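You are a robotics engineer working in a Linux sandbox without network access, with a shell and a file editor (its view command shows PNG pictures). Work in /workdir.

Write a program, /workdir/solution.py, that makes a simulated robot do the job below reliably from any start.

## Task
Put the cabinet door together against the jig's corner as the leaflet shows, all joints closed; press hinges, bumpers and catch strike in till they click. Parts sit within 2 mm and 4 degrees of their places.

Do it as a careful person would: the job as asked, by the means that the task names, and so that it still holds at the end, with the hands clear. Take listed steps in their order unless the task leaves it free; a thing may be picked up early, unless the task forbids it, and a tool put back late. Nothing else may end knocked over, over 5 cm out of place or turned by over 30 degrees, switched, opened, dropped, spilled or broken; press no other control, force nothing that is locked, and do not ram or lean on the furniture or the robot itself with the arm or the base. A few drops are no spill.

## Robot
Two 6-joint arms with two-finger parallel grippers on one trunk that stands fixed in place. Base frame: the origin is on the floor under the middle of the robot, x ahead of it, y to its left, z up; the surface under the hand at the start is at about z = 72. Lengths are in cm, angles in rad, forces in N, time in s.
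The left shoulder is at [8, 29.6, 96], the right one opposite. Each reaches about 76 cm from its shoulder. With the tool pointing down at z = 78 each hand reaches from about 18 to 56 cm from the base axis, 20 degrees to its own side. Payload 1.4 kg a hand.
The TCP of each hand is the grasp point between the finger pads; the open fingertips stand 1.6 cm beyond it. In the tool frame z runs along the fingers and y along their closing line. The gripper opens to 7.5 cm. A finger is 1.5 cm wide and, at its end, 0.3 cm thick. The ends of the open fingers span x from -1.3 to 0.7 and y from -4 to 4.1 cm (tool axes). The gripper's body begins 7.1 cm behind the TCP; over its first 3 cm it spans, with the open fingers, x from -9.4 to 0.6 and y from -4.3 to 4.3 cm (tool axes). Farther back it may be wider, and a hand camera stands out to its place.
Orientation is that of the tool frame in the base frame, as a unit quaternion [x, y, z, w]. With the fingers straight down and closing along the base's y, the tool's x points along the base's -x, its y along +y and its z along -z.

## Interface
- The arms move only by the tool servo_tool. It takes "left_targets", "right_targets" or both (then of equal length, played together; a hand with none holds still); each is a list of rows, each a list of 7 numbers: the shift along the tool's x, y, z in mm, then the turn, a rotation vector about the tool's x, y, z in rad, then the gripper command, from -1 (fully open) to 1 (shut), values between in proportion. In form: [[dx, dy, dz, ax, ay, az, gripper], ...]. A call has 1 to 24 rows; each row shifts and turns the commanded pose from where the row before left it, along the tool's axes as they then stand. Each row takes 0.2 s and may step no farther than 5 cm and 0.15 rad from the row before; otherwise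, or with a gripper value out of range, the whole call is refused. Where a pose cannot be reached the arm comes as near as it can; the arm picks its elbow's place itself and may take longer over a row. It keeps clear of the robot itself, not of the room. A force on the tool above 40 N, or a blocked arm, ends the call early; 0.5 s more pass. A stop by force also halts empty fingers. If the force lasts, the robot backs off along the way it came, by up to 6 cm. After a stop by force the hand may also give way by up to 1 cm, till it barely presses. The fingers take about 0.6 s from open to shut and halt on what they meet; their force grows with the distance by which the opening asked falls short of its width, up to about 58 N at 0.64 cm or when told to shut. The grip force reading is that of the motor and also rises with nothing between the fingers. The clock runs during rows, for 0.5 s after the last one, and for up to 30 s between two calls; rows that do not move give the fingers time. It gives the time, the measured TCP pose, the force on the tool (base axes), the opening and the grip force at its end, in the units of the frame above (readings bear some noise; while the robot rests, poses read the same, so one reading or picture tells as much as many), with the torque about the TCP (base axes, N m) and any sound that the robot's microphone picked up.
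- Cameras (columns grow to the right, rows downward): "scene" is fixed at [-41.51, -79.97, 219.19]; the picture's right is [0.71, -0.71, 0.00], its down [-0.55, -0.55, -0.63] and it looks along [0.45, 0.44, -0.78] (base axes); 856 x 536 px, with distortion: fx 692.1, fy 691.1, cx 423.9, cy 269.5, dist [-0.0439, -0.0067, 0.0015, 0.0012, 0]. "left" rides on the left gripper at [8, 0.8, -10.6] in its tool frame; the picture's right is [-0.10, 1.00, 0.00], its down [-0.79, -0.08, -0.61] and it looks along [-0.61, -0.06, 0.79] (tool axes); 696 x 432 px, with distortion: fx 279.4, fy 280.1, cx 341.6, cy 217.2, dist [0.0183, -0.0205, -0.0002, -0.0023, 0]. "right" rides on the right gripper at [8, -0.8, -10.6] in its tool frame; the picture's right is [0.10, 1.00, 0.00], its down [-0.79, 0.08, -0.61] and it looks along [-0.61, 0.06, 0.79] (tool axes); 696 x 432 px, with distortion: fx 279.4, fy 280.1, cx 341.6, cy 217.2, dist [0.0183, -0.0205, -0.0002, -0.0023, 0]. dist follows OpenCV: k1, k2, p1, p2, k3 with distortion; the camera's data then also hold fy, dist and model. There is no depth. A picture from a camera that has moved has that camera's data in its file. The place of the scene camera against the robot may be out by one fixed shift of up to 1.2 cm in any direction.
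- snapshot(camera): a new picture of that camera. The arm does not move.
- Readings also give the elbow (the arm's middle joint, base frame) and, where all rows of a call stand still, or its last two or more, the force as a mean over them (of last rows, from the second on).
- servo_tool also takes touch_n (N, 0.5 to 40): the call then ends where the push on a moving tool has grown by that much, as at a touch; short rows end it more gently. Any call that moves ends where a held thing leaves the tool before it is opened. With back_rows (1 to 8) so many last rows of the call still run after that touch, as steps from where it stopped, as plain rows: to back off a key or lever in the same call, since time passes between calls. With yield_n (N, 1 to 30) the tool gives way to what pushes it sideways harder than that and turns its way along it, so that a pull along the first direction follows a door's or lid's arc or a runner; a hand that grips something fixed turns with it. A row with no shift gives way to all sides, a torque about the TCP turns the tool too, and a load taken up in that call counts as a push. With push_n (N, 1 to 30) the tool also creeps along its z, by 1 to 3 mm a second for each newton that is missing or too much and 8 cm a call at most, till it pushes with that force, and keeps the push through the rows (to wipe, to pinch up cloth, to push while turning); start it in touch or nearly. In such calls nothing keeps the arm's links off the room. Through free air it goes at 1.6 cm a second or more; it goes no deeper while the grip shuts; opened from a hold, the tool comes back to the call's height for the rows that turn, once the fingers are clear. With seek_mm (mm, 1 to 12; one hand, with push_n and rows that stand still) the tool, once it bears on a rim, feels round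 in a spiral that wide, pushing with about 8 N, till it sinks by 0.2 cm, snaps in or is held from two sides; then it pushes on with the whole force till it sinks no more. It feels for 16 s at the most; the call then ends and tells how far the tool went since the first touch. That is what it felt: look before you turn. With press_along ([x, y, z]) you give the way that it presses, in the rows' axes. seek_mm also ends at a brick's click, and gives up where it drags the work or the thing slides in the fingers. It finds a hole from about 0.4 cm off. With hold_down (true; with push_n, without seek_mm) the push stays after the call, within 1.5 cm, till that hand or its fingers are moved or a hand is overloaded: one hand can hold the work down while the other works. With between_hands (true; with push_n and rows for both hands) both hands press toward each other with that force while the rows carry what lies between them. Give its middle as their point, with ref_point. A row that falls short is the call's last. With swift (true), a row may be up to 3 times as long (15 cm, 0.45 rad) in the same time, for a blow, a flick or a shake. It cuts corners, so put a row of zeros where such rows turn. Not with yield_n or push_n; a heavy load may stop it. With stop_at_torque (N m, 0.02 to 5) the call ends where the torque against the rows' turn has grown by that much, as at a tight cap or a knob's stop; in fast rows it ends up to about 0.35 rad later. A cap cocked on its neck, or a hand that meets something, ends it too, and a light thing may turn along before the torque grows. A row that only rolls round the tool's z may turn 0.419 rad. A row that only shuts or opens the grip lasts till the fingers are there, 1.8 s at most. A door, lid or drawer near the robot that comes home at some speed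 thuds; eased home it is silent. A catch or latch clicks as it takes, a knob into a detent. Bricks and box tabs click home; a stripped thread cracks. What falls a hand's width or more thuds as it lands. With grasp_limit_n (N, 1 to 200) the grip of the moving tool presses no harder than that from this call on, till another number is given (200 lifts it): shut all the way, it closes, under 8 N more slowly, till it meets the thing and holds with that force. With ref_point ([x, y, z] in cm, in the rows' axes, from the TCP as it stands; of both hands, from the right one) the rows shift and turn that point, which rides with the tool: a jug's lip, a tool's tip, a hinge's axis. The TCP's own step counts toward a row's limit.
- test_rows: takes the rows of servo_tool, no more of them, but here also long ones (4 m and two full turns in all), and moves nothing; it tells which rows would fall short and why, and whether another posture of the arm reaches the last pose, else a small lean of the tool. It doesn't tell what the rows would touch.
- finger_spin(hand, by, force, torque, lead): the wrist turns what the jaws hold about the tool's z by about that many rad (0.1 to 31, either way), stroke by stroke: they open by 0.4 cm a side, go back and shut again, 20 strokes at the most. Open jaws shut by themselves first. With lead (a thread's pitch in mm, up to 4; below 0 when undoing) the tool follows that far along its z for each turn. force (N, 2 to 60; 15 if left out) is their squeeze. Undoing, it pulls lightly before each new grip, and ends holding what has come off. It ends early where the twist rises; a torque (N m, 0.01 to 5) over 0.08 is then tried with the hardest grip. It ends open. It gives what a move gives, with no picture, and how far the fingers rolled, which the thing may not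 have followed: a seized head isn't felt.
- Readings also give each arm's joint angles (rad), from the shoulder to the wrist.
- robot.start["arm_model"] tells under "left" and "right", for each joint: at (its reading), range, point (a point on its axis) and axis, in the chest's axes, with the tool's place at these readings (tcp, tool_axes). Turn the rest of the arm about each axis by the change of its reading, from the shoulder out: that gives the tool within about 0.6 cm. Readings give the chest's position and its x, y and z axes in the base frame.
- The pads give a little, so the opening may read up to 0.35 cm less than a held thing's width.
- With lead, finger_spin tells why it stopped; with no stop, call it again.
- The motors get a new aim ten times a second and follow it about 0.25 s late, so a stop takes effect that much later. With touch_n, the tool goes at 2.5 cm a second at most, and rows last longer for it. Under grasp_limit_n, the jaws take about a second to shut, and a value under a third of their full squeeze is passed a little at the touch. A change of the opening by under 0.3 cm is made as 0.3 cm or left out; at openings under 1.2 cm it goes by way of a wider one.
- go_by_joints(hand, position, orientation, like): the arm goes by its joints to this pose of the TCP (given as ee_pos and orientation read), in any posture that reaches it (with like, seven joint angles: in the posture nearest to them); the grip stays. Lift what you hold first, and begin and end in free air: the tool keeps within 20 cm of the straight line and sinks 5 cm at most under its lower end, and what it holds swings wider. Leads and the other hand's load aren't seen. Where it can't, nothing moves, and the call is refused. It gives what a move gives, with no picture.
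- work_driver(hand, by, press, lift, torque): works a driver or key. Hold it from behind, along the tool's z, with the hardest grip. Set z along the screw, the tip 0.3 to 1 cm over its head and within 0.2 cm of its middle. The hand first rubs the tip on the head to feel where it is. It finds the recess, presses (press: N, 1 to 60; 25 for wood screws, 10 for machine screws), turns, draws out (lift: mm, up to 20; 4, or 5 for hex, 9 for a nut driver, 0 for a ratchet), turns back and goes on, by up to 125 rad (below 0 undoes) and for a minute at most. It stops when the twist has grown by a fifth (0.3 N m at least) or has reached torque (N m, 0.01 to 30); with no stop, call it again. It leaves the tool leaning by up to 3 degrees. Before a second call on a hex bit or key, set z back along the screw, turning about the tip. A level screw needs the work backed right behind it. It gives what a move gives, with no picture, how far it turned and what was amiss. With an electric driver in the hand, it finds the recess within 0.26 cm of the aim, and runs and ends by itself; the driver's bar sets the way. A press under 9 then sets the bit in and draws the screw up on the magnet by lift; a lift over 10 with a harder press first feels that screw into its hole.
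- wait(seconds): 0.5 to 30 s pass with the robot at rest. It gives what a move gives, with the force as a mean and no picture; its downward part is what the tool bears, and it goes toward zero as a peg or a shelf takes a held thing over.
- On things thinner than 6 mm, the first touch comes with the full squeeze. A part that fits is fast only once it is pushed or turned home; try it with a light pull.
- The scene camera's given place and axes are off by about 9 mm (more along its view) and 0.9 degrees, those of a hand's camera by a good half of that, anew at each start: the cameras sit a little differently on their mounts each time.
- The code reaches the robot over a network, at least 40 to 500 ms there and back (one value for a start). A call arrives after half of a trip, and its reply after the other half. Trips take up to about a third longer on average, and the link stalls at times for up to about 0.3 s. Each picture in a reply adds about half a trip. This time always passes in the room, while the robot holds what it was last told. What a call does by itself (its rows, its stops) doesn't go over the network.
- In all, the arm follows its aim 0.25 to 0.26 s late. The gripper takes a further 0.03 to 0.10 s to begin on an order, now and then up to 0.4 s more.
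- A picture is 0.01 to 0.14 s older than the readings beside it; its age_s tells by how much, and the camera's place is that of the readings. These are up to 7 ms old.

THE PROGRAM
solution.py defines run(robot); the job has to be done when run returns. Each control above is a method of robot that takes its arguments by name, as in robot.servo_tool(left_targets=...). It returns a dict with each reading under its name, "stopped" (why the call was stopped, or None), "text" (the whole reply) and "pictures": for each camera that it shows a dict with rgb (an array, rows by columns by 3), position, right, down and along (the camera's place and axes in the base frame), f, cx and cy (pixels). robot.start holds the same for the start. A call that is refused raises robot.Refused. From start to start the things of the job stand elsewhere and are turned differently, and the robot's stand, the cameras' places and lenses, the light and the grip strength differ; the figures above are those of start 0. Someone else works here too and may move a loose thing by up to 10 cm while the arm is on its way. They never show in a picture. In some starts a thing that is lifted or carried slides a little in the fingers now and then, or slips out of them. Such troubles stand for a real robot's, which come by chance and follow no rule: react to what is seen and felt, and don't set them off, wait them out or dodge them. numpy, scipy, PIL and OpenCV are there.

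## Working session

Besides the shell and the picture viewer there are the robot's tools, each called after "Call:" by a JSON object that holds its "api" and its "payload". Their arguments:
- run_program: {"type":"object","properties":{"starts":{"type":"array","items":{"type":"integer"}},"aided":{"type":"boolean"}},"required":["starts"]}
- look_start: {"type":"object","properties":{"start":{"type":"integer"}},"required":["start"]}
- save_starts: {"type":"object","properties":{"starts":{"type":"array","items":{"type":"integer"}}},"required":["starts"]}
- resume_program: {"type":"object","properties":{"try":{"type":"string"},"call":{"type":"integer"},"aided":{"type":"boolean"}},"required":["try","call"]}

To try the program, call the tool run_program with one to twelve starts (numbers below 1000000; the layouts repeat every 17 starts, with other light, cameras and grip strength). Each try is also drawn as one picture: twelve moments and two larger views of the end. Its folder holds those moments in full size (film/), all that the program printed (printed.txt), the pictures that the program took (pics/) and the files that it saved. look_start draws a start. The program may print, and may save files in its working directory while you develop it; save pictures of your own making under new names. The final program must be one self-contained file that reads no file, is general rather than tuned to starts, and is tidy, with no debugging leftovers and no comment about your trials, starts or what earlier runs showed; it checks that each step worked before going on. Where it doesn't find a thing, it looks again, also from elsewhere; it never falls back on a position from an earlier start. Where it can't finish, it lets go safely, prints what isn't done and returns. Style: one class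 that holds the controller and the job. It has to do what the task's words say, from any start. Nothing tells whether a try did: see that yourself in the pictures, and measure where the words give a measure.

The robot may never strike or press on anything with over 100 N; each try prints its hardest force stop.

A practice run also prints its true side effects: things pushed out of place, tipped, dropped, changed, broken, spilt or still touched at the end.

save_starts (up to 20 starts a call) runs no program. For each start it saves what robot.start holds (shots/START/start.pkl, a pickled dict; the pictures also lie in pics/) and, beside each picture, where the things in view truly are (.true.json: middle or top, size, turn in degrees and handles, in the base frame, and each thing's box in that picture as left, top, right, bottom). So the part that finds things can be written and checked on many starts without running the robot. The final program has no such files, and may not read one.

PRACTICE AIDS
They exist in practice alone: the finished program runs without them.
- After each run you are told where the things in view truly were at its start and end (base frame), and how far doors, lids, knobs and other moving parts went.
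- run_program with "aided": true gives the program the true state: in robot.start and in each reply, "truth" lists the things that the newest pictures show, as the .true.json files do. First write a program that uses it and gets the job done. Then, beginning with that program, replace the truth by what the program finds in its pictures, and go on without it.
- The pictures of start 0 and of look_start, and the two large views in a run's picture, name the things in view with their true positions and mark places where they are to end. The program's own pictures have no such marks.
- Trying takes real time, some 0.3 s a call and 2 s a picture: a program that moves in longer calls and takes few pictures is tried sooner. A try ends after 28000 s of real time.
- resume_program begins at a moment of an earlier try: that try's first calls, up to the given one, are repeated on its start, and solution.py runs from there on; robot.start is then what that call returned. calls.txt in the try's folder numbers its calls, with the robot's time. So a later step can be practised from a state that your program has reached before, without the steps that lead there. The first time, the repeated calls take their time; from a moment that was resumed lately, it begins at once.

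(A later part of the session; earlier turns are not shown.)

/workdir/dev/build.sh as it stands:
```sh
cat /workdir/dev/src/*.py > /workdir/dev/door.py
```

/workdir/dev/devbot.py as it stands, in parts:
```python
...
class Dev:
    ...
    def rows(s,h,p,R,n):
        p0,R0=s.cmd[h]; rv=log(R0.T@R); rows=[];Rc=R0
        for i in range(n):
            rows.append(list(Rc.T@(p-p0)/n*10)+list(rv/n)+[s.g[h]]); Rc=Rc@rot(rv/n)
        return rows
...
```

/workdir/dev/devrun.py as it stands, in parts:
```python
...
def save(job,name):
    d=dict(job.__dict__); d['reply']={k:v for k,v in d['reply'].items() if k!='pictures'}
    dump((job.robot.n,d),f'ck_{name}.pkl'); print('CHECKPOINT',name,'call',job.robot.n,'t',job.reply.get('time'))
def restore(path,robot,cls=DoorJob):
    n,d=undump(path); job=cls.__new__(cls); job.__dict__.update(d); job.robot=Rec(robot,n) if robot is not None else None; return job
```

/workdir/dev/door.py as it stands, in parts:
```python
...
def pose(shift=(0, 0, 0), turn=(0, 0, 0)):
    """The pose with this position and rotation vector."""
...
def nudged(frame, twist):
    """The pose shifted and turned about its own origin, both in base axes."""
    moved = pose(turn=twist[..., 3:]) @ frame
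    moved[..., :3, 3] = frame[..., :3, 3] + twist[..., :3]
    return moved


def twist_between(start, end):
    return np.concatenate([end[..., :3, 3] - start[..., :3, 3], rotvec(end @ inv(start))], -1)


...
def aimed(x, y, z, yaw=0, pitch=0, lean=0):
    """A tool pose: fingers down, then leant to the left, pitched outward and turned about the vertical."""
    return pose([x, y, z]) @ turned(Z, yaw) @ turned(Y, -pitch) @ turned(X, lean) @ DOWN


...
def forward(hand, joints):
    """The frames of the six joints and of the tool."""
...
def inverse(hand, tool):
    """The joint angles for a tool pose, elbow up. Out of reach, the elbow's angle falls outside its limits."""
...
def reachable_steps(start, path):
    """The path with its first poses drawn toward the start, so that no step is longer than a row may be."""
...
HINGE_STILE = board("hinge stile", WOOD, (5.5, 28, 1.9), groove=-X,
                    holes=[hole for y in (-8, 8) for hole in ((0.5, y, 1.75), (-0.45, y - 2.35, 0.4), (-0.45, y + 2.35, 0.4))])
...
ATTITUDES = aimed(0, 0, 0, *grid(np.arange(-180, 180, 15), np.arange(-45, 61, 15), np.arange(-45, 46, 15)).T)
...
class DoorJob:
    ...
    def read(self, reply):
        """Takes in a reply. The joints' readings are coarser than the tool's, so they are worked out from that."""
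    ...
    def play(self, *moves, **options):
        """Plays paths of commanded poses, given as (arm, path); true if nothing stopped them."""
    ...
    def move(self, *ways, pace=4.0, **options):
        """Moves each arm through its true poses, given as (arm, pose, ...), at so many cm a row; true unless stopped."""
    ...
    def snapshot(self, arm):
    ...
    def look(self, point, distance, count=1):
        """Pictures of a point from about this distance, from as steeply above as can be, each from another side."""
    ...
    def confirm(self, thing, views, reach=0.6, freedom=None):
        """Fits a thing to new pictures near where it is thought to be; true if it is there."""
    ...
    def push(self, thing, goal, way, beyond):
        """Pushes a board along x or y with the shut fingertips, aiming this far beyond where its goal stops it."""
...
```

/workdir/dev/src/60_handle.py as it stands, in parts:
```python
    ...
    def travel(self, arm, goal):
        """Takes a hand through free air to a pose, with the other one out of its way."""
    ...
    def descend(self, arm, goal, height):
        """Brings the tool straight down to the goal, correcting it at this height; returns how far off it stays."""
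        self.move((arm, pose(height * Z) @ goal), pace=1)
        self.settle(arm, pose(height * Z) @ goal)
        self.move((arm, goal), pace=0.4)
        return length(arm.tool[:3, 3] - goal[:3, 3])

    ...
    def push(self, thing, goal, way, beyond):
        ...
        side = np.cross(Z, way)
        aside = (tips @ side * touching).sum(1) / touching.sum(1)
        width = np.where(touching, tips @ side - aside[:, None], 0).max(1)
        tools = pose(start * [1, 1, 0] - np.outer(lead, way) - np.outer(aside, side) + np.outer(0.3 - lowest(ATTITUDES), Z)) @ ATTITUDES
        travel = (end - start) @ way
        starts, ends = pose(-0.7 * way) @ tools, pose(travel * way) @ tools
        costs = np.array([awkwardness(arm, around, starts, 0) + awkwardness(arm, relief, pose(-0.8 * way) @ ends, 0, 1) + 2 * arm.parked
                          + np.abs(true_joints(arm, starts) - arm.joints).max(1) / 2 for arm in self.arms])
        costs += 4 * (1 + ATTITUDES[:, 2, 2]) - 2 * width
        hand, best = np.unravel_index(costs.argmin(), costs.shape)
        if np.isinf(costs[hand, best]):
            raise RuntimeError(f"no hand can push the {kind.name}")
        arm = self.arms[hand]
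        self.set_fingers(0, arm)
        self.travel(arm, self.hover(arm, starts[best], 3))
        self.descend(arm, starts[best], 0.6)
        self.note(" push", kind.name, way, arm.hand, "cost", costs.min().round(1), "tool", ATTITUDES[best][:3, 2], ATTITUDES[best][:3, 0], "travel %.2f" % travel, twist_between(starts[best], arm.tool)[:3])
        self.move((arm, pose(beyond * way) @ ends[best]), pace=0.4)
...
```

```bash
cd /workdir; cat > solution.py <<'E'
import sys; sys.path.insert(0,'/workdir/dev')
from devrun import *
def run(robot):
    j=restore('/workdir/runs/010_start7/ck_a.pkl',robot); j.read(robot.start)
    t=[t for t in j.things if t.kind is HINGE_STILE][0]
    goal=pose([-2.75,-14,.95])
    a=j.push(t,goal,Y,.7); j.confirm(t,[j.snapshot(a)])
    a=j.push(t,goal,X,.7); t.pose[2,3]=.95; j.confirm(t,[j.snapshot(a)])
    j.confirm(t,j.look(goal[:3,3],25,2))
    print(t.pose)
    j.read(j.robot.wait(seconds=.5));save(j,'a')
    for n,name,kw,r in j.robot.log:
        if name=='servo_tool': print(n,len(kw.get('left_targets',kw.get('right_targets'))),r['time'],r['left_ee_pos'],r['left_ft_force'],r['right_ee_pos'],r['right_ft_force'],r['stopped'])
E
```

```text
(no output)
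```

Call:
{"api": "resume_program", "payload": {"try": "010_start7", "call": 68}}

```text
start 7: the program ran to its end; ended at 149 s after 25 calls; force stops 0; side effects: none; picture: runs/011_start7/film.png
truly, at the start (base frame, cm): hinge stile middle [40.6, 30.8, 72.9], turned -1.0 degrees; catch stile middle [37.5, 21.2, 72.9], turned -179.0 degrees; door rail middle [30.2, 39.6, 72.9], turned -101.0 degrees; door rail middle [54.0, 41.6, 72.9], turned -90.0 degrees; door plank middle [34.0, -21.6, 73.2], turned 4.0 degrees; door plank middle [35.8, -28.9, 73.2], turned 4.0 degrees; door plank middle [33.3, -36.6, 73.2], turned -4.0 degrees; cup hinge middle [52.1, -35.3, 73.1], turned 18.0 degrees; cup hinge middle [59.2, -45.1, 73.1], turned 178.0 degrees; press-in bumper middle [38.7, -44.2, 72.7], turned -24.0 degrees; catch strike middle [51.4, -28.1, 72.9], turned -115.0 degrees; press-in bumper middle [65.3, -31.5, 72.7], turned -179.0 degrees; leg socket middle [32.5, -58.5, 74.0], turned -97.0 degrees; leg socket middle [41.5, -58.5, 74.0], turned -82.0 degrees; leg socket middle [32.5, -67.5, 74.0], turned -85.0 degrees; leg socket middle [41.5, -67.5, 74.0], turned -93.0 degrees
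truly, at the end (base frame, cm): hinge stile middle [48.6, -0.2, 73.5], turned -88.0 degrees; catch stile middle [37.5, 21.2, 72.9], turned -179.0 degrees; door rail middle [30.2, 39.6, 72.9], turned -101.0 degrees; door rail middle [54.0, 41.6, 72.9], turned -90.0 degrees; door plank middle [34.0, -21.6, 73.2], turned 4.0 degrees; door plank middle [35.8, -28.9, 73.2], turned 4.0 degrees; door plank middle [33.3, -36.6, 73.2], turned -4.0 degrees; cup hinge middle [52.1, -35.3, 73.1], turned 18.0 degrees; cup hinge middle [59.2, -45.1, 73.1], turned 178.0 degrees; press-in bumper middle [38.7, -44.2, 72.7], turned -24.0 degrees; catch strike middle [51.4, -28.1, 72.9], turned -115.0 degrees; press-in bumper middle [65.3, -31.5, 72.7], turned -179.0 degrees; leg socket middle [32.5, -58.5, 74.0], turned -97.0 degrees; door leaflet middle [63.4, 2.5, 85.3], turned -90.0 degrees; leg socket middle [41.5, -58.5, 74.0], turned -82.0 degrees; leg socket middle [32.5, -67.5, 74.0], turned -85.0 degrees
 0.   0.   0.   0.01] [ -7.39 -13.86   1.57]
[133]  push hinge stile [1. 0. 0.] left cost 2.1 tool [-0.22 -0.63 -0.75] [-0.43  0.75 -0.5 ] travel 4.64 [-0.01  0.02  0.07]
[138]  pushed [ 0.18 -0.22  0.48 -0.01  0.03 -0.  ] [-3.6, 0.5, 0.7] None
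[140] confirm hinge stile 0.26 [-0.31 -0.4   0.    0.    0.    0.01] [ -3.06 -14.26   0.95]
[147] confirm hinge stile 0.69 [-0.47 -0.37  0.    0.    0.    0.02] [ -3.22 -14.23   0.95]
[[  1.    -0.02   0.    -3.22]
 [  0.02   1.     0.   -14.23]
 [  0.     0.     1.     0.95]
 [  0.     0.     0.     1.  ]]
CHECKPOINT a call 93 t 148.5
69 3 107.5 [44.23, -0.54, 81.57] [-1.2, 0.3, 0.0] [25.39, -50.11, 92.28] [-0.9, 1.1, 0.9] None
70 23 112.9 [44.41, -16.7, 78.86] [1.5, -2.4, 0.4] [25.39, -50.12, 92.28] [-0.7, 0.8, 0.0] None
71 4 114.2 [44.18, -16.68, 76.26] [-2.6, 4.9, 1.2] [25.39, -50.12, 92.28] [0.3, 1.6, -0.3] None
72 1 115.0 [44.26, -16.92, 75.97] [-1.0, 3.2, -0.1] [25.39, -50.12, 92.28] [-1.0, 0.8, 1.1] None
73 1 115.8 [44.24, -16.71, 75.63] [2.5, -3.9, -1.0] [25.39, -50.12, 92.28] [-1.2, 1.3, -0.8] None
74 1 116.6 [43.92, -16.47, 75.33] [-0.2, 0.2, 0.4] [25.39, -50.12, 92.28] [-1.1, 0.2, 0.1] None
75 1 117.5 [44.0, -16.84, 75.54] [-5.1, 6.4, 1.6] [25.4, -50.11, 92.28] [0.3, 0.7, 0.1] None
76 1 118.2 [44.3, -16.58, 75.82] [-0.7, -0.2, -0.6] [25.39, -50.12, 92.28] [-0.8, 1.0, -0.3] None
77 1 119.0 [44.27, -16.66, 75.84] [-2.3, 3.2, 0.2] [25.39, -50.12, 92.28] [0.1, 0.2, -0.8] None
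78 3 120.2 [44.16, -16.61, 75.22] [-2.2, 2.4, 0.0] [25.39, -50.12, 92.28] [-0.7, 1.2, 0.6] None
79 7 122.2 [44.4, -15.2, 75.49] [1.2, -2.3, -1.2] [25.39, -50.12, 92.28] [-0.8, 0.0, -0.4] None
80 7 124.2 [44.66, -15.72, 79.67] [2.5, -3.8, -2.2] [25.39, -50.13, 92.28] [0.1, 0.7, 1.3] None
82 3 126.4 [44.65, -15.73, 79.63] [1.2, -0.2, -1.2] [25.39, -50.13, 92.28] [-0.8, 1.1, 0.1] None
83 19 131.0 [39.95, -0.07, 77.65] [-1.7, 0.2, -0.5] [25.4, -50.13, 92.28] [-0.4, 1.5, -0.1] None
84 3 132.1 [39.85, -0.3, 75.29] [-6.1, 2.7, 1.5] [25.4, -50.13, 92.28] [-0.1, 1.2, 1.0] None
85 2 133.1 [39.94, -0.17, 74.79] [2.4, -0.4, -0.4] [25.4, -50.13, 92.28] [-0.8, 1.1, -0.7] None
86 20 137.7 [45.52, -0.33, 75.2] [-3.6, 0.5, 0.7] [25.4, -50.13, 92.28] [0.5, -0.4, -1.1] None
87 7 139.7 [45.07, -0.35, 79.2] [2.6, -1.0, -1.3] [25.4, -50.13, 92.28] [-0.3, -0.2, 0.5] None
89 16 144.1 [44.58, -1.04, 85.9] [0.9, -1.5, -1.1] [25.4, -50.13, 92.28] [0.4, 0.4, 0.4] None
91 10 147.0 [41.31, -5.81, 83.12] [-3.1, 8.8, 1.9] [25.39, -50.14, 92.28] [-0.1, 0.7, -0.2] None
```

```bash
cd /workdir; head -12 runs/011_start7/printed.txt; ls runs/011_start7/pics; cat dev/view.py
```

```text
[120]  push hinge stile [0. 1. 0.] left cost 2.0 tool [ 0.63 -0.22 -0.75] [-0.75 -0.43 -0.5 ] travel 0.62 [-0.02  0.02  0.21]
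[122]  pushed [ 0.08 -0.01  0.5  -0.02 -0.   -0.  ] [1.2, -2.3, -1.2] None
[124] confirm hinge stile 0.79 [0.21 0.15 0.   0.   0.   0.01] [ -7.39 -13.86   1.57]
[133]  push hinge stile [1. 0. 0.] left cost 2.1 tool [-0.22 -0.63 -0.75] [-0.43  0.75 -0.5 ] travel 4.64 [-0.01  0.02  0.07]
[138]  pushed [ 0.18 -0.22  0.48 -0.01  0.03 -0.  ] [-3.6, 0.5, 0.7] None
[140] confirm hinge stile 0.26 [-0.31 -0.4   0.    0.    0.    0.01] [ -3.06 -14.26   0.95]
[147] confirm hinge stile 0.69 [-0.47 -0.37  0.    0.    0.    0.02] [ -3.22 -14.23   0.95]
[[  1.    -0.02   0.    -3.22]
 [  0.02   1.     0.   -14.23]
 [  0.     0.     1.     0.95]
 [  0.     0.     0.     1.  ]]
CHECKPOINT a call 93 t 148.5
100_left.json
100_left.png
109_left.json
109_left.png
111_left.json
111_left.png
113_left.json
113_left.png
import cv2,numpy as np,pickle
def grid(ims,nc,s=1,out='/workdir/v/a.png',flip=False,labels=None):
    ims=[np.ascontiguousarray((im[::-1,::-1] if flip else im)[:,:,::-1] if im.ndim==3 else np.dstack([im[::-1,::-1] if flip else im]*3)) for im in ims]
    if s!=1: ims=[cv2.resize(im,None,fx=s,fy=s,interpolation=cv2.INTER_AREA if s<1 else cv2.INTER_CUBIC) for im in ims]
    H=max(im.shape[0] for im in ims);W=max(im.shape[1] for im in ims)
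    ims=[cv2.copyMakeBorder(im,0,H-im.shape[0],0,W-im.shape[1],0) for im in ims]
    if labels is not None:
        for im,l in zip(ims,labels): cv2.putText(im,str(l),(4,16),0,.5,(0,255,255),1)
    while len(ims)%nc: ims.append(np.zeros_like(ims[0]))
    cv2.imwrite(out,np.vstack([np.hstack(ims[j:j+nc]) for j in range(0,len(ims),nc)]))
def lg(r): return pickle.load(open(f'/workdir/runs/{r}/log.pkl','rb'))
```

View /workdir/runs/011_start7/film.png

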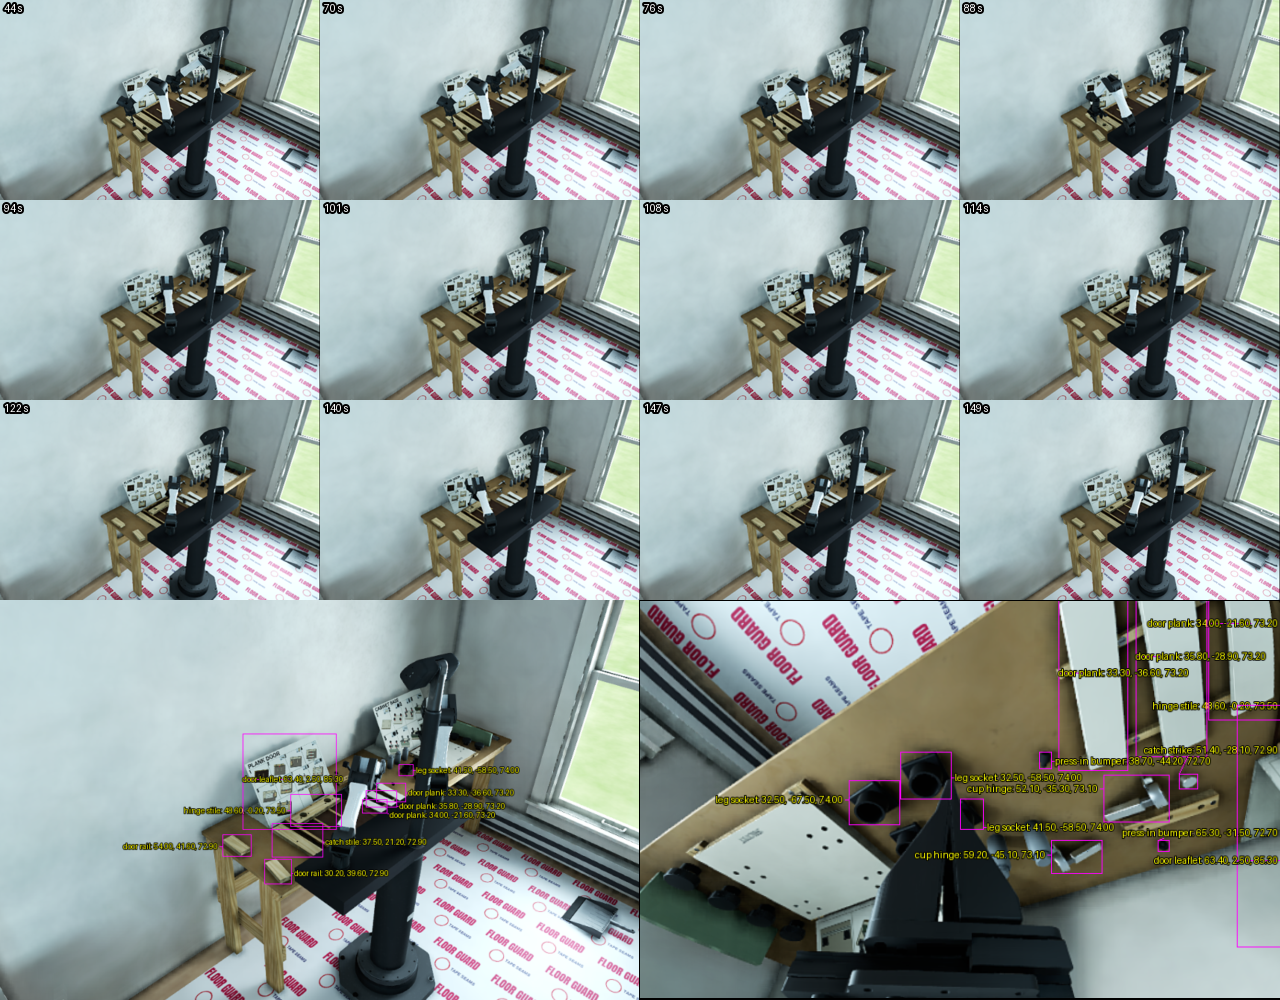

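```bash
cd /workdir; cat > solution.py <<'E'
import sys; sys.path.insert(0,'/workdir/dev')
from devrun import *
def run(robot):
    j=restore('/workdir/runs/010_start7/ck_a.pkl',robot); j.read(robot.start)
    out=[]
    for P in ((aimed(42,5,84,-20,10),aimed(28,-45,86,0,0)),(aimed(36,25,82,60,0),aimed(58,-30,84,0,45))):
        j.play(*[(a,reachable_steps(a.command,np.array([nudged(a.command,twist_between(a.command,p)*s) for s in np.linspace(0,1,20)[1:]]))) for a,p in zip(j.arms,P)])
        q0=[inverse(a.hand,a.command) for a in j.arms];rows=[]
        seq=list(range(0,-21,-4))+list(range(-16,21,4))+list(range(16,-21,-4))+[-20,-20,20,20,20,-20,0,20,0,-20,-8,-4,0]
        for s in seq:
            j.play(*[(a,forward(a.hand,(q+s/1000)[None])[:,-1]) for a,q in zip(j.arms,q0)])
            rows.append([s]+[x for a,q in zip(j.arms,q0) for x in (a.joints-q)*1000])
        out.append(rows)
        print(np.array(q0))
        np.set_printoptions(precision=1);print(np.array(rows))
E
```

```text
(no output)
```

Call:
{"api": "resume_program", "payload": {"try": "010_start7", "call": 68}}

```text
start 7: the program crashed; ended at 167 s after 70 calls; force stops 0; side effects: none; picture: runs/012_start7/film.png
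truly, at the start (base frame, cm): hinge stile middle [40.6, 30.8, 72.9], turned -1.0 degrees; catch stile middle [37.5, 21.2, 72.9], turned -179.0 degrees; door rail middle [30.2, 39.6, 72.9], turned -101.0 degrees; door rail middle [54.0, 41.6, 72.9], turned -90.0 degrees; door plank middle [34.0, -21.6, 73.2], turned 4.0 degrees; door plank middle [35.8, -28.9, 73.2], turned 4.0 degrees; door plank middle [33.3, -36.6, 73.2], turned -4.0 degrees; cup hinge middle [52.1, -35.3, 73.1], turned 18.0 degrees; cup hinge middle [59.2, -45.1, 73.1], turned 178.0 degrees; press-in bumper middle [38.7, -44.2, 72.7], turned -24.0 degrees; catch strike middle [51.4, -28.1, 72.9], turned -115.0 degrees; press-in bumper middle [65.3, -31.5, 72.7], turned -179.0 degrees; leg socket middle [32.5, -58.5, 74.0], turned -97.0 degrees; leg socket middle [41.5, -58.5, 74.0], turned -82.0 degrees; leg socket middle [32.5, -67.5, 74.0], turned -85.0 degrees; leg socket middle [41.5, -67.5, 74.0], turned -93.0 degrees
truly, at the end (base frame, cm): hinge stile middle [44.1, -0.5, 74.2], turned -90.0 degrees; catch stile middle [37.5, 21.2, 72.9], turned -179.0 degrees; door rail middle [30.2, 39.6, 72.9], turned -101.0 degrees; door rail middle [54.0, 41.6, 72.9], turned -90.0 degrees; door plank middle [34.0, -21.6, 73.2], turned 4.0 degrees; door plank middle [35.8, -28.9, 73.2], turned 4.0 degrees; door plank middle [33.3, -36.6, 73.2], turned -4.0 degrees; cup hinge middle [52.1, -35.3, 73.1], turned 18.0 degrees; cup hinge middle [59.2, -45.1, 73.1], turned 178.0 degrees; catch strike middle [51.4, -28.1, 72.9], turned -115.0 degrees; press-in bumper middle [65.3, -31.5, 72.7], turned -179.0 degrees; cabinet leg middle [50.2, -49.8, 75.7], turned -90.0 degrees; cabinet leg middle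 [50.2, -56.2, 75.7], turned -90.0 degrees; door leaflet middle [63.4, 2.5, 85.3], turned -90.0 degrees; cabinet leg middle [50.2, -62.6, 75.7], turned -90.0 degrees; leg socket middle [41.5, -58.5, 74.0], turned -82.0 degrees
6.6  -0.2  -6.9  -6.5  -4.4  -8.8  -1.7  -3.3  -5.   -4.8   1.1  -3.7]
 [-12.  -11.   -6.   -7.5 -13.5  -4.1 -10.  -13.2  -8.1  -6.2 -10.6 -10.7 -10.1]
 [-16.  -17.2  -6.6 -27.7  -7.7 -16.1 -16.8 -14.7  -8.9 -16.2 -12.1 -10.7 -10.6]
 [-20.  -18.3  -9.7 -23.7 -14.2 -14.8 -16.1 -14.7 -13.8 -14.5 -21.6 -13.6 -18.5]
 [-20.  -18.3  -9.2 -24.9 -13.4 -14.8 -16.  -14.8 -14.1 -14.1 -21.7 -13.6 -18.6]
 [-20.  -18.3  -9.3 -25.2 -13.1 -14.8 -16.  -14.7 -14.  -14.7 -21.2 -13.6 -18.5]
 [ 20.   11.7   9.7  19.4  15.5  16.7  11.7  17.1   7.2  27.   13.8  17.1  11.8]
 [ 20.   15.5  10.5  17.8  20.2  16.   12.1  17.1   6.8  27.5  14.2  15.8  11.8]
 [ 20.   15.5  10.5  17.8  20.2  16.   12.1  17.1   7.   27.7  13.8  15.8  11.8]
 [-20.  -21.1  -8.  -19.7 -15.1 -20.4 -18.  -18.8 -20.7  -6.4 -21.1 -21.2 -26. ]
 [  0.   -3.7  -7.3  -1.1  -3.9   0.   -6.7  -6.9  -7.3   2.8  -6.1  -6.4  -4.9]
 [ 20.   16.2  13.5  18.6  17.4   9.8   9.5  14.9  16.9  20.5  16.7  17.6  15.1]
 [  0.    3.1   9.3   3.1   4.3   0.8  -0.4  -0.1   1.9   9.4  -2.2   3.2  -0.1]
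 [-20.  -18.   -5.4 -33.1 -10.6 -14.8 -17.7 -19.1 -13.2 -14.9 -19.9 -12.1 -17. ]
 [ -8.  -12.4  -5.6  -8.9 -11.3 -12.3 -13.8 -11.6 -11.2 -11.2  -9.8  -9.  -11.5]
 [ -4.   -7.4  -5.9  -6.4  -9.6 -10.5  -9.4  -7.7  -8.6  -8.   -4.3  -8.2  -7.6]
 [  0.   -5.2  -5.3  -1.1  -4.3  -9.5  -8.7  -6.1  -7.8   0.1  -0.1  -4.4  -7.5]]
Traceback (most recent call last):
  File "solution.py", line 11, in run
    j.play(*[(a,forward(a.hand,(q+s/1000)[None])[:,-1]) for a,q in zip(j.arms,q0)])
    ~~~~~~^^^^^^^^^^^^^^^^^^^^^^^^^^^^^^^^^^^^^^^^^^^^^^^^^^^^^^^^^^^^^^^^^^^^^^^^^
  File "/workdir/dev/door.py", line 976, in play
    self.read(self.robot.servo_tool(**{key: part[first:first + 24] for key, part in rows.items()}, **options))
              ~~~~~~~~~~~~~~~~~~~~~^^^^^^^^^^^^^^^^^^^^^^^^^^^^^^^^^^^^^^^^^^^^^^^^^^^^^^^^^^^^^^^^^^^^^^^^^^
  File "/workdir/dev/devrun.py", line 15, in g
    r=f(**kw); s.n+=1; s.log.append((s.n,name,kw,{k:v for k,v in r.items() if k!='pictures'})); return r
Refused: row 1 steps farther than a row can; nothing moved
```

```bash
cd /workdir; cat runs/012_start7/printed.txt | head -50
```

```text
[[ 0.6   0.74  1.36  0.88  1.61  0.25]
 [-0.52  0.23  2.06  0.85  1.57 -0.52]]
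[[  0.   -0.6   8.7  -6.7   4.4  -9.   -7.8   1.    2.   -7.9   3.7   3.3   5. ]
 [ -4.   -1.2   6.  -11.5   4.4  -6.8  -7.6  -0.5   2.1  -8.6   2.6  -0.   -1.9]
 [ -8.   -8.2   4.2 -13.7   2.2  -9.3 -12.8  -4.4  -4.3  -8.1  -3.8  -2.3  -3.4]
 [-12.  -12.   -4.7 -15.   -8.5 -12.4 -12.6 -10.   -9.3  -8.8 -13.2  -5.6  -6.5]
 [-16.  -14.   -3.5 -24.3  -7.  -11.4 -14.1 -10.3 -12.1 -13.2 -14.9  -7.9 -14.2]
 [-20.  -19.1 -13.7 -19.2 -19.1 -13.6 -15.5 -20.8 -17.3 -14.1 -18.8 -18.  -22.5]
 [-16.  -17.5 -12.9 -17.4 -19.9 -13.1 -17.4 -15.9 -16.2 -16.2 -16.8 -17.9 -20.7]
 [-12.  -14.5 -14.4  -7.2 -20.8 -12.2 -14.8 -15.1 -13.6 -13.3 -14.9 -12.8 -19.4]
 [ -8.  -12.1 -11.4 -11.5  -6.2 -11.7 -14.7 -11.4 -11.8 -10.3 -10.4 -11.9 -16.8]
 [ -4.   -7.4  -9.3  -6.7  -6.9 -10.6 -12.   -9.9  -6.4  -7.2  -6.2 -10.1 -11.8]
 [  0.   -4.8  -3.6  -2.8  -3.8  -7.3  -2.3  -3.6  -3.5  -3.5   1.6  -3.4  -4.6]
 [  4.    0.1  -5.1   7.7  -5.1  -1.8  -3.5   1.5  -1.7   2.7   3.3   3.1   0.6]
 [  8.    2.9   0.8   6.2   5.1   2.2   3.4   4.6   7.8   4.5   8.6   2.5   1.6]
 [ 12.    7.1   6.3   9.7  10.6   7.9   5.1   9.1   8.3  11.7   7.5   8.8   5.7]
 [ 16.   11.7   7.9  13.2  15.6   9.2   5.3  14.6  11.8  15.8  15.7  15.7  10.3]
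 [ 20.   17.3  15.   19.5  19.3  18.   13.9  13.5  14.9  21.8  18.9  15.5  10.7]
 [ 16.   13.6  15.8  18.1  13.3  15.1  14.8  15.   16.8  19.8  16.6  15.9   9.7]
 [ 12.   12.1  15.8  16.    7.2  15.8  14.   12.8  14.6  17.6  13.6  13.9   8. ]
 [  8.    6.3  14.6   5.4  10.    5.5   2.   10.9  12.9  10.3  11.6  12.2   6.5]
 [  4.    5.9  10.3   7.2   4.4   6.8   3.4   7.7   6.7   9.9   4.1   7.3   2.3]
 [  0.    2.8   6.7  -4.2   8.    5.5   1.1   1.8   3.6   5.7   0.3   5.1  -1.7]
 [ -4.   -5.2   2.9  -5.4  -2.5  -4.8  -2.2  -0.1   0.1   4.6  -5.6   3.8  -1.6]
 [ -8.   -6.6  -0.2  -6.9  -6.5  -4.4  -8.8  -1.7  -3.3  -5.   -4.8   1.1  -3.7]
 [-12.  -11.   -6.   -7.5 -13.5  -4.1 -10.  -13.2  -8.1  -6.2 -10.6 -10.7 -10.1]
 [-16.  -17.2  -6.6 -27.7  -7.7 -16.1 -16.8 -14.7  -8.9 -16.2 -12.1 -10.7 -10.6]
 [-20.  -18.3  -9.7 -23.7 -14.2 -14.8 -16.1 -14.7 -13.8 -14.5 -21.6 -13.6 -18.5]
 [-20.  -18.3  -9.2 -24.9 -13.4 -14.8 -16.  -14.8 -14.1 -14.1 -21.7 -13.6 -18.6]
 [-20.  -18.3  -9.3 -25.2 -13.1 -14.8 -16.  -14.7 -14.  -14.7 -21.2 -13.6 -18.5]
 [ 20.   11.7   9.7  19.4  15.5  16.7  11.7  17.1   7.2  27.   13.8  17.1  11.8]
 [ 20.   15.5  10.5  17.8  20.2  16.   12.1  17.1   6.8  27.5  14.2  15.8  11.8]
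 [ 20.   15.5  10.5  17.8  20.2  16.   12.1  17.1   7.   27.7  13.8  15.8  11.8]
 [-20.  -21.1  -8.  -19.7 -15.1 -20.4 -18.  -18.8 -20.7  -6.4 -21.1 -21.2 -26. ]
 [  0.   -3.7  -7.3  -1.1  -3.9   0.   -6.7  -6.9  -7.3   2.8  -6.1  -6.4  -4.9]
 [ 20.   16.2  13.5  18.6  17.4   9.8   9.5  14.9  16.9  20.5  16.7  17.6  15.1]
 [  0.    3.1   9.3   3.1   4.3   0.8  -0.4  -0.1   1.9   9.4  -2.2   3.2  -0.1]
 [-20.  -18.   -5.4 -33.1 -10.6 -14.8 -17.7 -19.1 -13.2 -14.9 -19.9 -12.1 -17. ]
 [ -8.  -12.4  -5.6  -8.9 -11.3 -12.3 -13.8 -11.6 -11.2 -11.2  -9.8  -9.  -11.5]
 [ -4.   -7.4  -5.9  -6.4  -9.6 -10.5  -9.4  -7.7  -8.6  -8.   -4.3  -8.2  -7.6]
 [  0.   -5.2  -5.3  -1.1  -4.3  -9.5  -8.7  -6.1  -7.8   0.1  -0.1  -4.4  -7.5]]
Traceback (most recent call last):
  File "solution.py", line 11, in run
    j.play(*[(a,forward(a.hand,(q+s/1000)[None])[:,-1]) for a,q in zip(j.arms,q0)])
    ~~~~~~^^^^^^^^^^^^^^^^^^^^^^^^^^^^^^^^^^^^^^^^^^^^^^^^^^^^^^^^^^^^^^^^^^^^^^^^^
  File "/workdir/dev/door.py", line 976, in play
```

```bash
cd /workdir; cat > solution.py <<'E'
import sys; sys.path.insert(0,'/workdir/dev')
from devrun import *
def run(robot):
    j=restore('/workdir/runs/010_start7/ck_a.pkl',robot); j.read(robot.start)
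    P=(aimed(42,5,84,-20,10),aimed(28,-45,86,0,0))
    j.play(*[(a,reachable_steps(a.command,np.array([nudged(a.command,twist_between(a.command,p)*s) for s in np.linspace(0,1,20)[1:]]))) for a,p in zip(j.arms,P)])
    np.set_printoptions(precision=1)
    def go(d,n=1,still=0):
        j.play(*[(a,np.array([pose(np.array(d)*(min(i+1,n))/n)@a.command for i in range(n+still)])) for a in j.arms])
        a=j.left
        print(np.array(d)*10,n,still,'|',np.concatenate([twist_between(a.command,a.reading)*np.repeat([10,1000],3) for a in j.arms]),'|',(a.joints-inverse(a.hand,a.command))*1000,j.reply['left_ft_force'])
    for k in range(6): go([0,0,-.001])
    for k in range(8): go([0,0,-.02])
    for k in range(8): go([0,0,-.1])
    for k in range(6): go([0,0,-.1],1,4)
    for k in range(6): go([0,0,.3],3,0)
    for k in range(6): go([0,0,-.3],10,0)
E
```

```text
(no output)
```

Call:
{"api": "resume_program", "payload": {"try": "010_start7", "call": 68}}

```text
start 7: the program ran to its end; ended at 159 s after 41 calls; force stops 0; side effects: none; picture: runs/013_start7/film.png
truly, at the start (base frame, cm): hinge stile middle [40.6, 30.8, 72.9], turned -1.0 degrees; catch stile middle [37.5, 21.2, 72.9], turned -179.0 degrees; door rail middle [30.2, 39.6, 72.9], turned -101.0 degrees; door rail middle [54.0, 41.6, 72.9], turned -90.0 degrees; door plank middle [34.0, -21.6, 73.2], turned 4.0 degrees; door plank middle [35.8, -28.9, 73.2], turned 4.0 degrees; door plank middle [33.3, -36.6, 73.2], turned -4.0 degrees; cup hinge middle [52.1, -35.3, 73.1], turned 18.0 degrees; cup hinge middle [59.2, -45.1, 73.1], turned 178.0 degrees; press-in bumper middle [38.7, -44.2, 72.7], turned -24.0 degrees; catch strike middle [51.4, -28.1, 72.9], turned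 -115.0 degrees; press-in bumper middle [65.3, -31.5, 72.7], turned -179.0 degrees; leg socket middle [32.5, -58.5, 74.0], turned -97.0 degrees; leg socket middle [41.5, -58.5, 74.0], turned -82.0 degrees; leg socket middle [32.5, -67.5, 74.0], turned -85.0 degrees; leg socket middle [41.5, -67.5, 74.0], turned -93.0 degrees
truly, at the end (base frame, cm): hinge stile middle [44.1, -0.5, 74.2], turned -90.0 degrees; catch stile middle [37.5, 21.2, 72.9], turned -179.0 degrees; door rail middle [30.2, 39.6, 72.9], turned -101.0 degrees; door rail middle [54.0, 41.6, 72.9], turned -90.0 degrees; door plank middle [34.0, -21.6, 73.2], turned 4.0 degrees; door plank middle [35.8, -28.9, 73.2], turned 4.0 degrees; door plank middle [33.3, -36.6, 73.2], turned -4.0 degrees; cup hinge middle [52.1, -35.3, 73.1], turned 18.0 degrees; cup hinge middle [59.2, -45.1, 73.1], turned 178.0 degrees; press-in bumper middle [38.7, -44.2, 72.7], turned -24.0 degrees; catch strike middle [51.4, -28.1, 72.9], turned -115.0 degrees; leg socket middle [32.5, -58.5, 74.0], turned -97.0 degrees; door leaflet middle [63.4, 2.5, 85.3], turned -90.0 degrees; leg socket middle [41.5, -58.5, 74.0], turned -82.0 degrees; cabinet leg middle [50.2, -49.8, 75.7], turned -90.0 degrees; leg socket middle [32.5, -67.5, 74.0], turned -85.0 degrees
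 2.6 -5.1 -2.4 -6.3  0.3 -0.4  2.  -4.8  0.1 -2. ] | [-0.2 -5.7 -0.7  1.3 -3.9 -5.9] [0.4, -0.9, 0.8]
[ 0.  0. -1.] 1 4 | [ 0.6 -0.7  3.2 -4.5 -1.6 -6.3  1.  -0.4  2.  -5.3 -1.8 -2. ] | [-0.4 -4.3 -5.6  5.8 -3.9 -6.1] [0.2, 0.5, -0.4]
[ 0.  0. -1.] 1 4 | [ 0.4 -0.4  3.2 -4.8 -2.  -6.3  1.1 -0.7  1.8 -5.3 -1.8 -2. ] | [-0.7 -6.1 -2.4  3.9 -4.  -6.4] [0.7, 0.6, -0.1]
[ 0.  0. -1.] 1 4 | [ 0.5 -0.6  3.9 -4.8 -2.  -6.3  1.3 -0.8  1.8 -5.3 -1.8 -2. ] | [-0.4 -6.3 -5.1  6.7 -3.9 -6.1] [-0.5, 0.3, 0.3]
[ 0.  0. -1.] 1 4 | [ 0.9 -0.7  3.8 -5.5 -3.8 -6.3  0.6 -0.5  1.7 -5.3 -0.8 -2. ] | [-0.6 -6.5 -4.2  4.2 -3.6 -6.3] [-0.1, 0.0, 0.8]
[ 0.  0. -1.] 1 4 | [ 0.3 -1.2  3.6 -6.2 -3.2 -6.4  0.7 -0.9  1.  -4.  -0.3 -1. ] | [ 0.7 -7.  -2.5  3.1 -4.2 -5. ] [0.1, 0.3, 0.3]
[ 0.  0. -1.] 1 4 | [ 0.5 -0.8  4.1 -6.  -2.8 -6.4  0.7 -0.9  1.7 -5.3 -0.8 -1. ] | [-0.2 -7.5 -3.8  5.3 -4.4 -5.9] [-0.3, -0.1, 1.2]
[0. 0. 3.] 3 0 | [ 0.2 -0.6  1.1 -4.8 -2.  -6.3 -0.2 -0.4 -1.1 -2.   3.4 -2. ] | [-0.  -3.6  1.9 -3.  -3.9 -5.8] [0.6, 1.4, -0.3]
[0. 0. 3.] 3 0 | [ 0.4  0.2 -0.7 -3.5  1.2 -5.1 -1.3  0.1 -2.3  1.9  9.9 -2. ] | [-2.1  0.9  1.6 -3.7 -4.8 -6.5] [-6.2, 3.3, -1.5]
[0. 0. 3.] 3 0 | [-0.1 -0.5 -1.6 -2.5  2.9 -6.1 -0.8  0.3 -1.5  0.9  8.9 -1. ] | [-0.2  3.9  0.1 -3.2 -4.7 -5.6] [-1.5, 0.9, 0.2]
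[0. 0. 3.] 3 0 | [ 0.1 -0.1 -2.8 -1.   4.1 -6.1 -0.9  0.2 -2.2  0.4  8.  -1. ] | [-1.   6.9 -0.2 -4.2 -4.3 -6.4] [-0.2, 0.1, -1.1]
[0. 0. 3.] 3 0 | [-0.6  0.6 -4.3  1.9  9.  -5.  -0.7  0.7 -2.7  1.9  9.9  1. ] | [-1.5 10.3  0.2 -2.3 -4.6 -5.9] [-4.6, 1.4, -1.8]
[0. 0. 3.] 3 0 | [-0.9  0.4 -4.   2.1  9.4 -6.  -1.1  0.1 -2.4  0.7  8.4 -2. ] | [-0.7  9.8 -0.1 -0.9 -4.6 -6.1] [-1.0, 0.6, -0.5]
[ 0.  0. -3.] 10 0 | [-0.5  0.  -1.  -0.   6.4 -6.1 -0.4 -0.1  0.8 -1.8  4.8  0. ] | [-0.6  4.8 -3.9  4.1 -4.7 -5.9] [0.7, 0.0, 0.6]
[ 0.  0. -3.] 10 0 | [-0.9  0.1 -1.  -0.3  5.9 -6.1  0.9 -0.8  1.8 -5.  -0.3 -0. ] | [-0.2  2.8 -0.4  2.1 -4.6 -5.6] [-4.7, 2.2, -0.8]
[ 0.  0. -3.] 10 0 | [ 0.4  0.5  1.8 -3.6  0.7 -4.1  1.  -0.8  1.8 -5.3 -1.8 -0. ] | [-2.6 -3.4 -1.3  3.1 -4.4 -6. ] [4.8, -3.1, 0.3]
[ 0.  0. -3.] 10 0 | [-0.8  0.   2.1 -3.7  0.8 -4.2  1.  -0.7  1.8 -4.8 -0.9 -0. ] | [-0.2 -6.7  3.1  1.9 -4.2 -3.7] [1.4, -0.2, -0.4]
[ 0.  0. -3.] 10 0 | [-1.1  0.3  2.4 -5.  -1.9 -4.2  0.2 -0.3  1.9 -3.5  1.5  1. ] | [ -0.2 -11.6  10.4  -3.4  -3.8  -3.8] [0.7, -0.3, 0.4]
[ 0.  0. -3.] 10 0 | [-0.8  0.1  2.9 -6.8 -3.6 -4.4  0.8 -1.5  1.6 -5.3 -1.8 -0. ] | [ -0.4 -13.1  11.1  -4.9  -4.4  -4.1] [0.5, 0.3, 0.0]
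```

```bash
cd /workdir; cat runs/013_start7/printed.txt | head -30
```

```text
[ 0.  0. -0.] 1 0 | [  0.1  -0.7  -2.2   0.4   6.1 -10.7   1.4  -0.7   1.5  -5.5  -1.2  -5.5] | [ 0.3  9.9 -8.   3.  -4.8 -9.7] [1.4, -1.3, 0.3]
[ 0.  0. -0.] 1 0 | [  0.1  -0.7  -2.2   0.4   6.1 -10.7   1.4  -0.7   1.4  -5.   -0.3  -5.5] | [ 0.3  9.9 -8.   3.1 -4.8 -9.7] [2.5, -1.9, -0.5]
[ 0.  0. -0.] 1 0 | [  0.1  -0.7  -2.2   0.4   6.1 -10.7   1.4  -0.7   1.4  -4.   -0.3  -5.5] | [ 0.3  9.9 -8.   3.1 -4.8 -9.7] [2.5, -1.8, -0.4]
[ 0.  0. -0.] 1 0 | [  0.1  -0.7  -2.2   0.4   6.1 -10.7   1.4  -0.6   1.4  -4.   -0.3  -5.5] | [ 0.3  9.8 -8.1  3.1 -4.8 -9.7] [2.4, -2.0, -0.1]
[ 0.  0. -0.] 1 0 | [  0.1  -0.7  -2.1   1.4   6.  -10.6   1.4  -0.6   1.5  -4.   -0.3  -5.5] | [ 0.7 10.2 -8.8  3.9 -3.8 -9.4] [1.8, -2.0, 0.8]
[ 0.  0. -0.] 1 0 | [  0.1  -0.7  -2.1   1.4   6.  -10.6   1.4  -0.6   1.5  -4.   -0.3  -5.5] | [ 0.7 10.2 -8.8  3.9 -3.8 -9.4] [1.1, -1.0, -0.7]
[ 0.   0.  -0.2] 1 0 | [ -0.9  -0.5  -2.5   0.2   5.7 -10.7   1.2  -0.7   1.2  -4.8   0.1  -4. ] | [ 1.2  6.   0.2 -1.7 -4.6 -8.8] [-1.1, 0.8, -0.5]
[ 0.   0.  -0.2] 1 0 | [ -0.7  -0.2  -2.3   0.2   5.7 -10.7   1.   -0.6   1.1  -5.   -0.3  -4. ] | [ 0.4  5.8 -0.2 -1.1 -4.8 -9.6] [0.7, -1.7, -0.6]
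[ 0.   0.  -0.2] 1 0 | [ -0.7  -0.2  -2.1   0.2   5.7 -10.7   1.   -0.6   1.4  -5.   -0.3  -4. ] | [ 0.4  5.5 -0.6 -0.5 -4.8 -9.6] [1.1, -0.3, 0.3]
[ 0.   0.  -0.2] 1 0 | [-0.8 -0.7 -2.3  0.2  6.3 -8.5  1.  -0.6  1.5 -5.  -0.3 -4. ] | [ 1.3  7.1 -2.5  0.5 -4.5 -6.6] [-1.5, 0.1, 1.3]
[ 0.   0.  -0.2] 1 0 | [-0.7 -0.7 -1.7 -0.3  5.5 -8.6  1.  -0.6  1.7 -5.  -0.3 -4. ] | [ 1.1  5.7 -2.6  0.9 -4.6 -6.7] [1.8, -0.4, 0.1]
[ 0.   0.  -0.2] 1 0 | [-0.7 -0.7 -1.5 -0.3  5.5 -8.6  1.  -0.5  1.9 -5.  -0.3 -4. ] | [ 1.1  5.5 -3.   1.6 -4.6 -6.7] [0.8, -1.4, -0.4]
[ 0.   0.  -0.2] 1 0 | [-0.7 -0.6 -1.3 -0.3  5.5 -8.6  0.9 -0.5  2.1 -5.  -0.3 -4. ] | [ 1.   5.  -3.   2.1 -4.6 -6.9] [1.9, 0.0, -0.4]
[ 0.   0.  -0.2] 1 0 | [-0.7 -0.6 -1.1  0.5  4.9 -8.4  1.  -0.7  1.8 -4.  -0.3 -5. ] | [ 1.3  4.7 -3.4  2.7 -3.5 -6.6] [2.5, -0.4, -0.4]
[ 0.  0. -1.] 1 0 | [-0.4 -0.9 -0.4 -1.   1.2 -8.5  0.7 -0.4  1.7 -3.8  0.1 -4. ] | [ 1.8  1.7 -1.1 -0.4 -2.6 -6.4] [1.8, -1.3, 0.4]
[ 0.  0. -1.] 1 0 | [ -1.5  -1.1  -1.3  -0.2   3.  -10.5   0.   -0.5   2.1  -4.   -0.3  -5. ] | [ 3.5  1.6  2.8 -2.3 -3.  -6.6] [-1.3, 0.7, -0.1]
[ 0.  0. -1.] 1 0 | [-0.5 -0.2 -0.4 -1.1  3.6 -8.2  0.6 -0.6  1.8 -3.8  0.1 -4. ] | [ 0.1  1.7 -1.   1.4 -4.2 -7.5] [1.0, -0.6, -0.5]
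[ 0.  0. -1.] 1 0 | [ 0.  -0.5  0.6 -1.2  0.2 -8.   1.3 -1.1  1.5 -4.8  0.1 -4. ] | [ 0.7 -0.  -2.3  1.5 -2.3 -7. ] [-0.2, -0.4, -0.2]
[ 0.  0. -1.] 1 0 | [ 0.1  0.1  0.6 -5.2  1.9 -6.4  0.7 -1.6  1.9 -5.3 -1.8 -5.5] | [-2.2 -1.9  1.1 -0.8 -6.8 -7.5] [-1.3, 1.4, -0.8]
[ 0.  0. -1.] 1 0 | [ 0.3 -0.3  1.6 -4.1 -0.7 -8.3  1.3 -1.3  1.7 -5.5 -2.2 -3. ] | [-0.7 -3.1 -1.   0.9 -4.5 -8.3] [0.5, 0.4, 0.4]
[ 0.  0. -1.] 1 0 | [ 0.4 -1.2  2.5 -4.8 -2.  -6.3  0.3 -0.4  1.3 -3.3  1.  -2. ] | [ 0.8 -3.3 -4.4  3.1 -3.7 -4.9] [0.2, 0.0, 0.9]
[ 0.  0. -1.] 1 0 | [ 0.3 -0.6  2.6 -5.1 -2.4 -6.3  0.3 -0.4  2.  -4.8  0.1 -2. ] | [-0.2 -5.7 -0.7  1.3 -3.9 -5.9] [0.4, -0.9, 0.8]
[ 0.  0. -1.] 1 4 | [ 0.6 -0.7  3.2 -4.5 -1.6 -6.3  1.  -0.4  2.  -5.3 -1.8 -2. ] | [-0.4 -4.3 -5.6  5.8 -3.9 -6.1] [0.2, 0.5, -0.4]
[ 0.  0. -1.] 1 4 | [ 0.4 -0.4  3.2 -4.8 -2.  -6.3  1.1 -0.7  1.8 -5.3 -1.8 -2. ] | [-0.7 -6.1 -2.4  3.9 -4.  -6.4] [0.7, 0.6, -0.1]
[ 0.  0. -1.] 1 4 | [ 0.5 -0.6  3.9 -4.8 -2.  -6.3  1.3 -0.8  1.8 -5.3 -1.8 -2. ] | [-0.4 -6.3 -5.1  6.7 -3.9 -6.1] [-0.5, 0.3, 0.3]
[ 0.  0. -1.] 1 4 | [ 0.9 -0.7  3.8 -5.5 -3.8 -6.3  0.6 -0.5  1.7 -5.3 -0.8 -2. ] | [-0.6 -6.5 -4.2  4.2 -3.6 -6.3] [-0.1, 0.0, 0.8]
[ 0.  0. -1.] 1 4 | [ 0.3 -1.2  3.6 -6.2 -3.2 -6.4  0.7 -0.9  1.  -4.  -0.3 -1. ] | [ 0.7 -7.  -2.5  3.1 -4.2 -5. ] [0.1, 0.3, 0.3]
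[ 0.  0. -1.] 1 4 | [ 0.5 -0.8  4.1 -6.  -2.8 -6.4  0.7 -0.9  1.7 -5.3 -0.8 -1. ] | [-0.2 -7.5 -3.8  5.3 -4.4 -5.9] [-0.3, -0.1, 1.2]
[0. 0. 3.] 3 0 | [ 0.2 -0.6  1.1 -4.8 -2.  -6.3 -0.2 -0.4 -1.1 -2.   3.4 -2. ] | [-0.  -3.6  1.9 -3.  -3.9 -5.8] [0.6, 1.4, -0.3]
[0. 0. 3.] 3 0 | [ 0.4  0.2 -0.7 -3.5  1.2 -5.1 -1.3  0.1 -2.3  1.9  9.9 -2. ] | [-2.1  0.9  1.6 -3.7 -4.8 -6.5] [-6.2, 3.3, -1.5]
```

```bash
cd /workdir; python - <<'E'
import re
p='dev/src/60_handle.py';s=open(p).read()
s=s.replace("""        costs += 4 * (1 + ATTITUDES[:, 2, 2]) - 2 * width
""","""        costs += 4 * (1 + ATTITUDES[:, 2, 2]) + 2 * (lead - ahead[:, :].max(1, where=tips[..., 2] < 0.7, initial=-9)) * 10 - width
""")
open(p,'w').write(s)
E
sh dev/build.sh; cat > solution.py <<'E'
import sys; sys.path.insert(0,'/workdir/dev')
from devrun import *
def run(robot):
    j=restore('/workdir/runs/011_start7/ck_a.pkl',robot); j.read(robot.start)
    a=j.left
    def rep(tag,g): print(tag,twist_between(g,a.tool)*np.repeat([1,57],3),'cmd-read',twist_between(a.reading,a.command)[:3],j.reply['left_ft_force'],j.reply['stopped'],j.reply['time'])
    # push +x with finger flat, vertical
    for name,g,way in (('x',aimed(-6.3,-14,1.9,0,0),X),('y',aimed(-2.9,-28.6,1.9,0,10),Y)):
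        a.trim*=0
        j.travel(a,pose(3*Z)@g); j.descend(a,g,.6); rep('start',g)
        for b in (.5,1,1.5,2,2.5,3):
            j.move((a,pose(b*way)@g),pace=.4); rep(f'{name} {b}',g)
        j.move((a,g),pace=1);rep('back',g)
        d=(way@a.command[:3,:3]).tolist()
        j.play((a,np.array([a.command]*3)),push_n=8,press_along=d);rep('push_n',g);print(j.reply['text'][:600])
        a.command=a.reading
        j.play((a,np.array([a.command]*3)));rep('after',g)
        j.move((a,g,pose(4*Z)@g),pace=1);rep('up',g)
E
```

```text
(no output)
```

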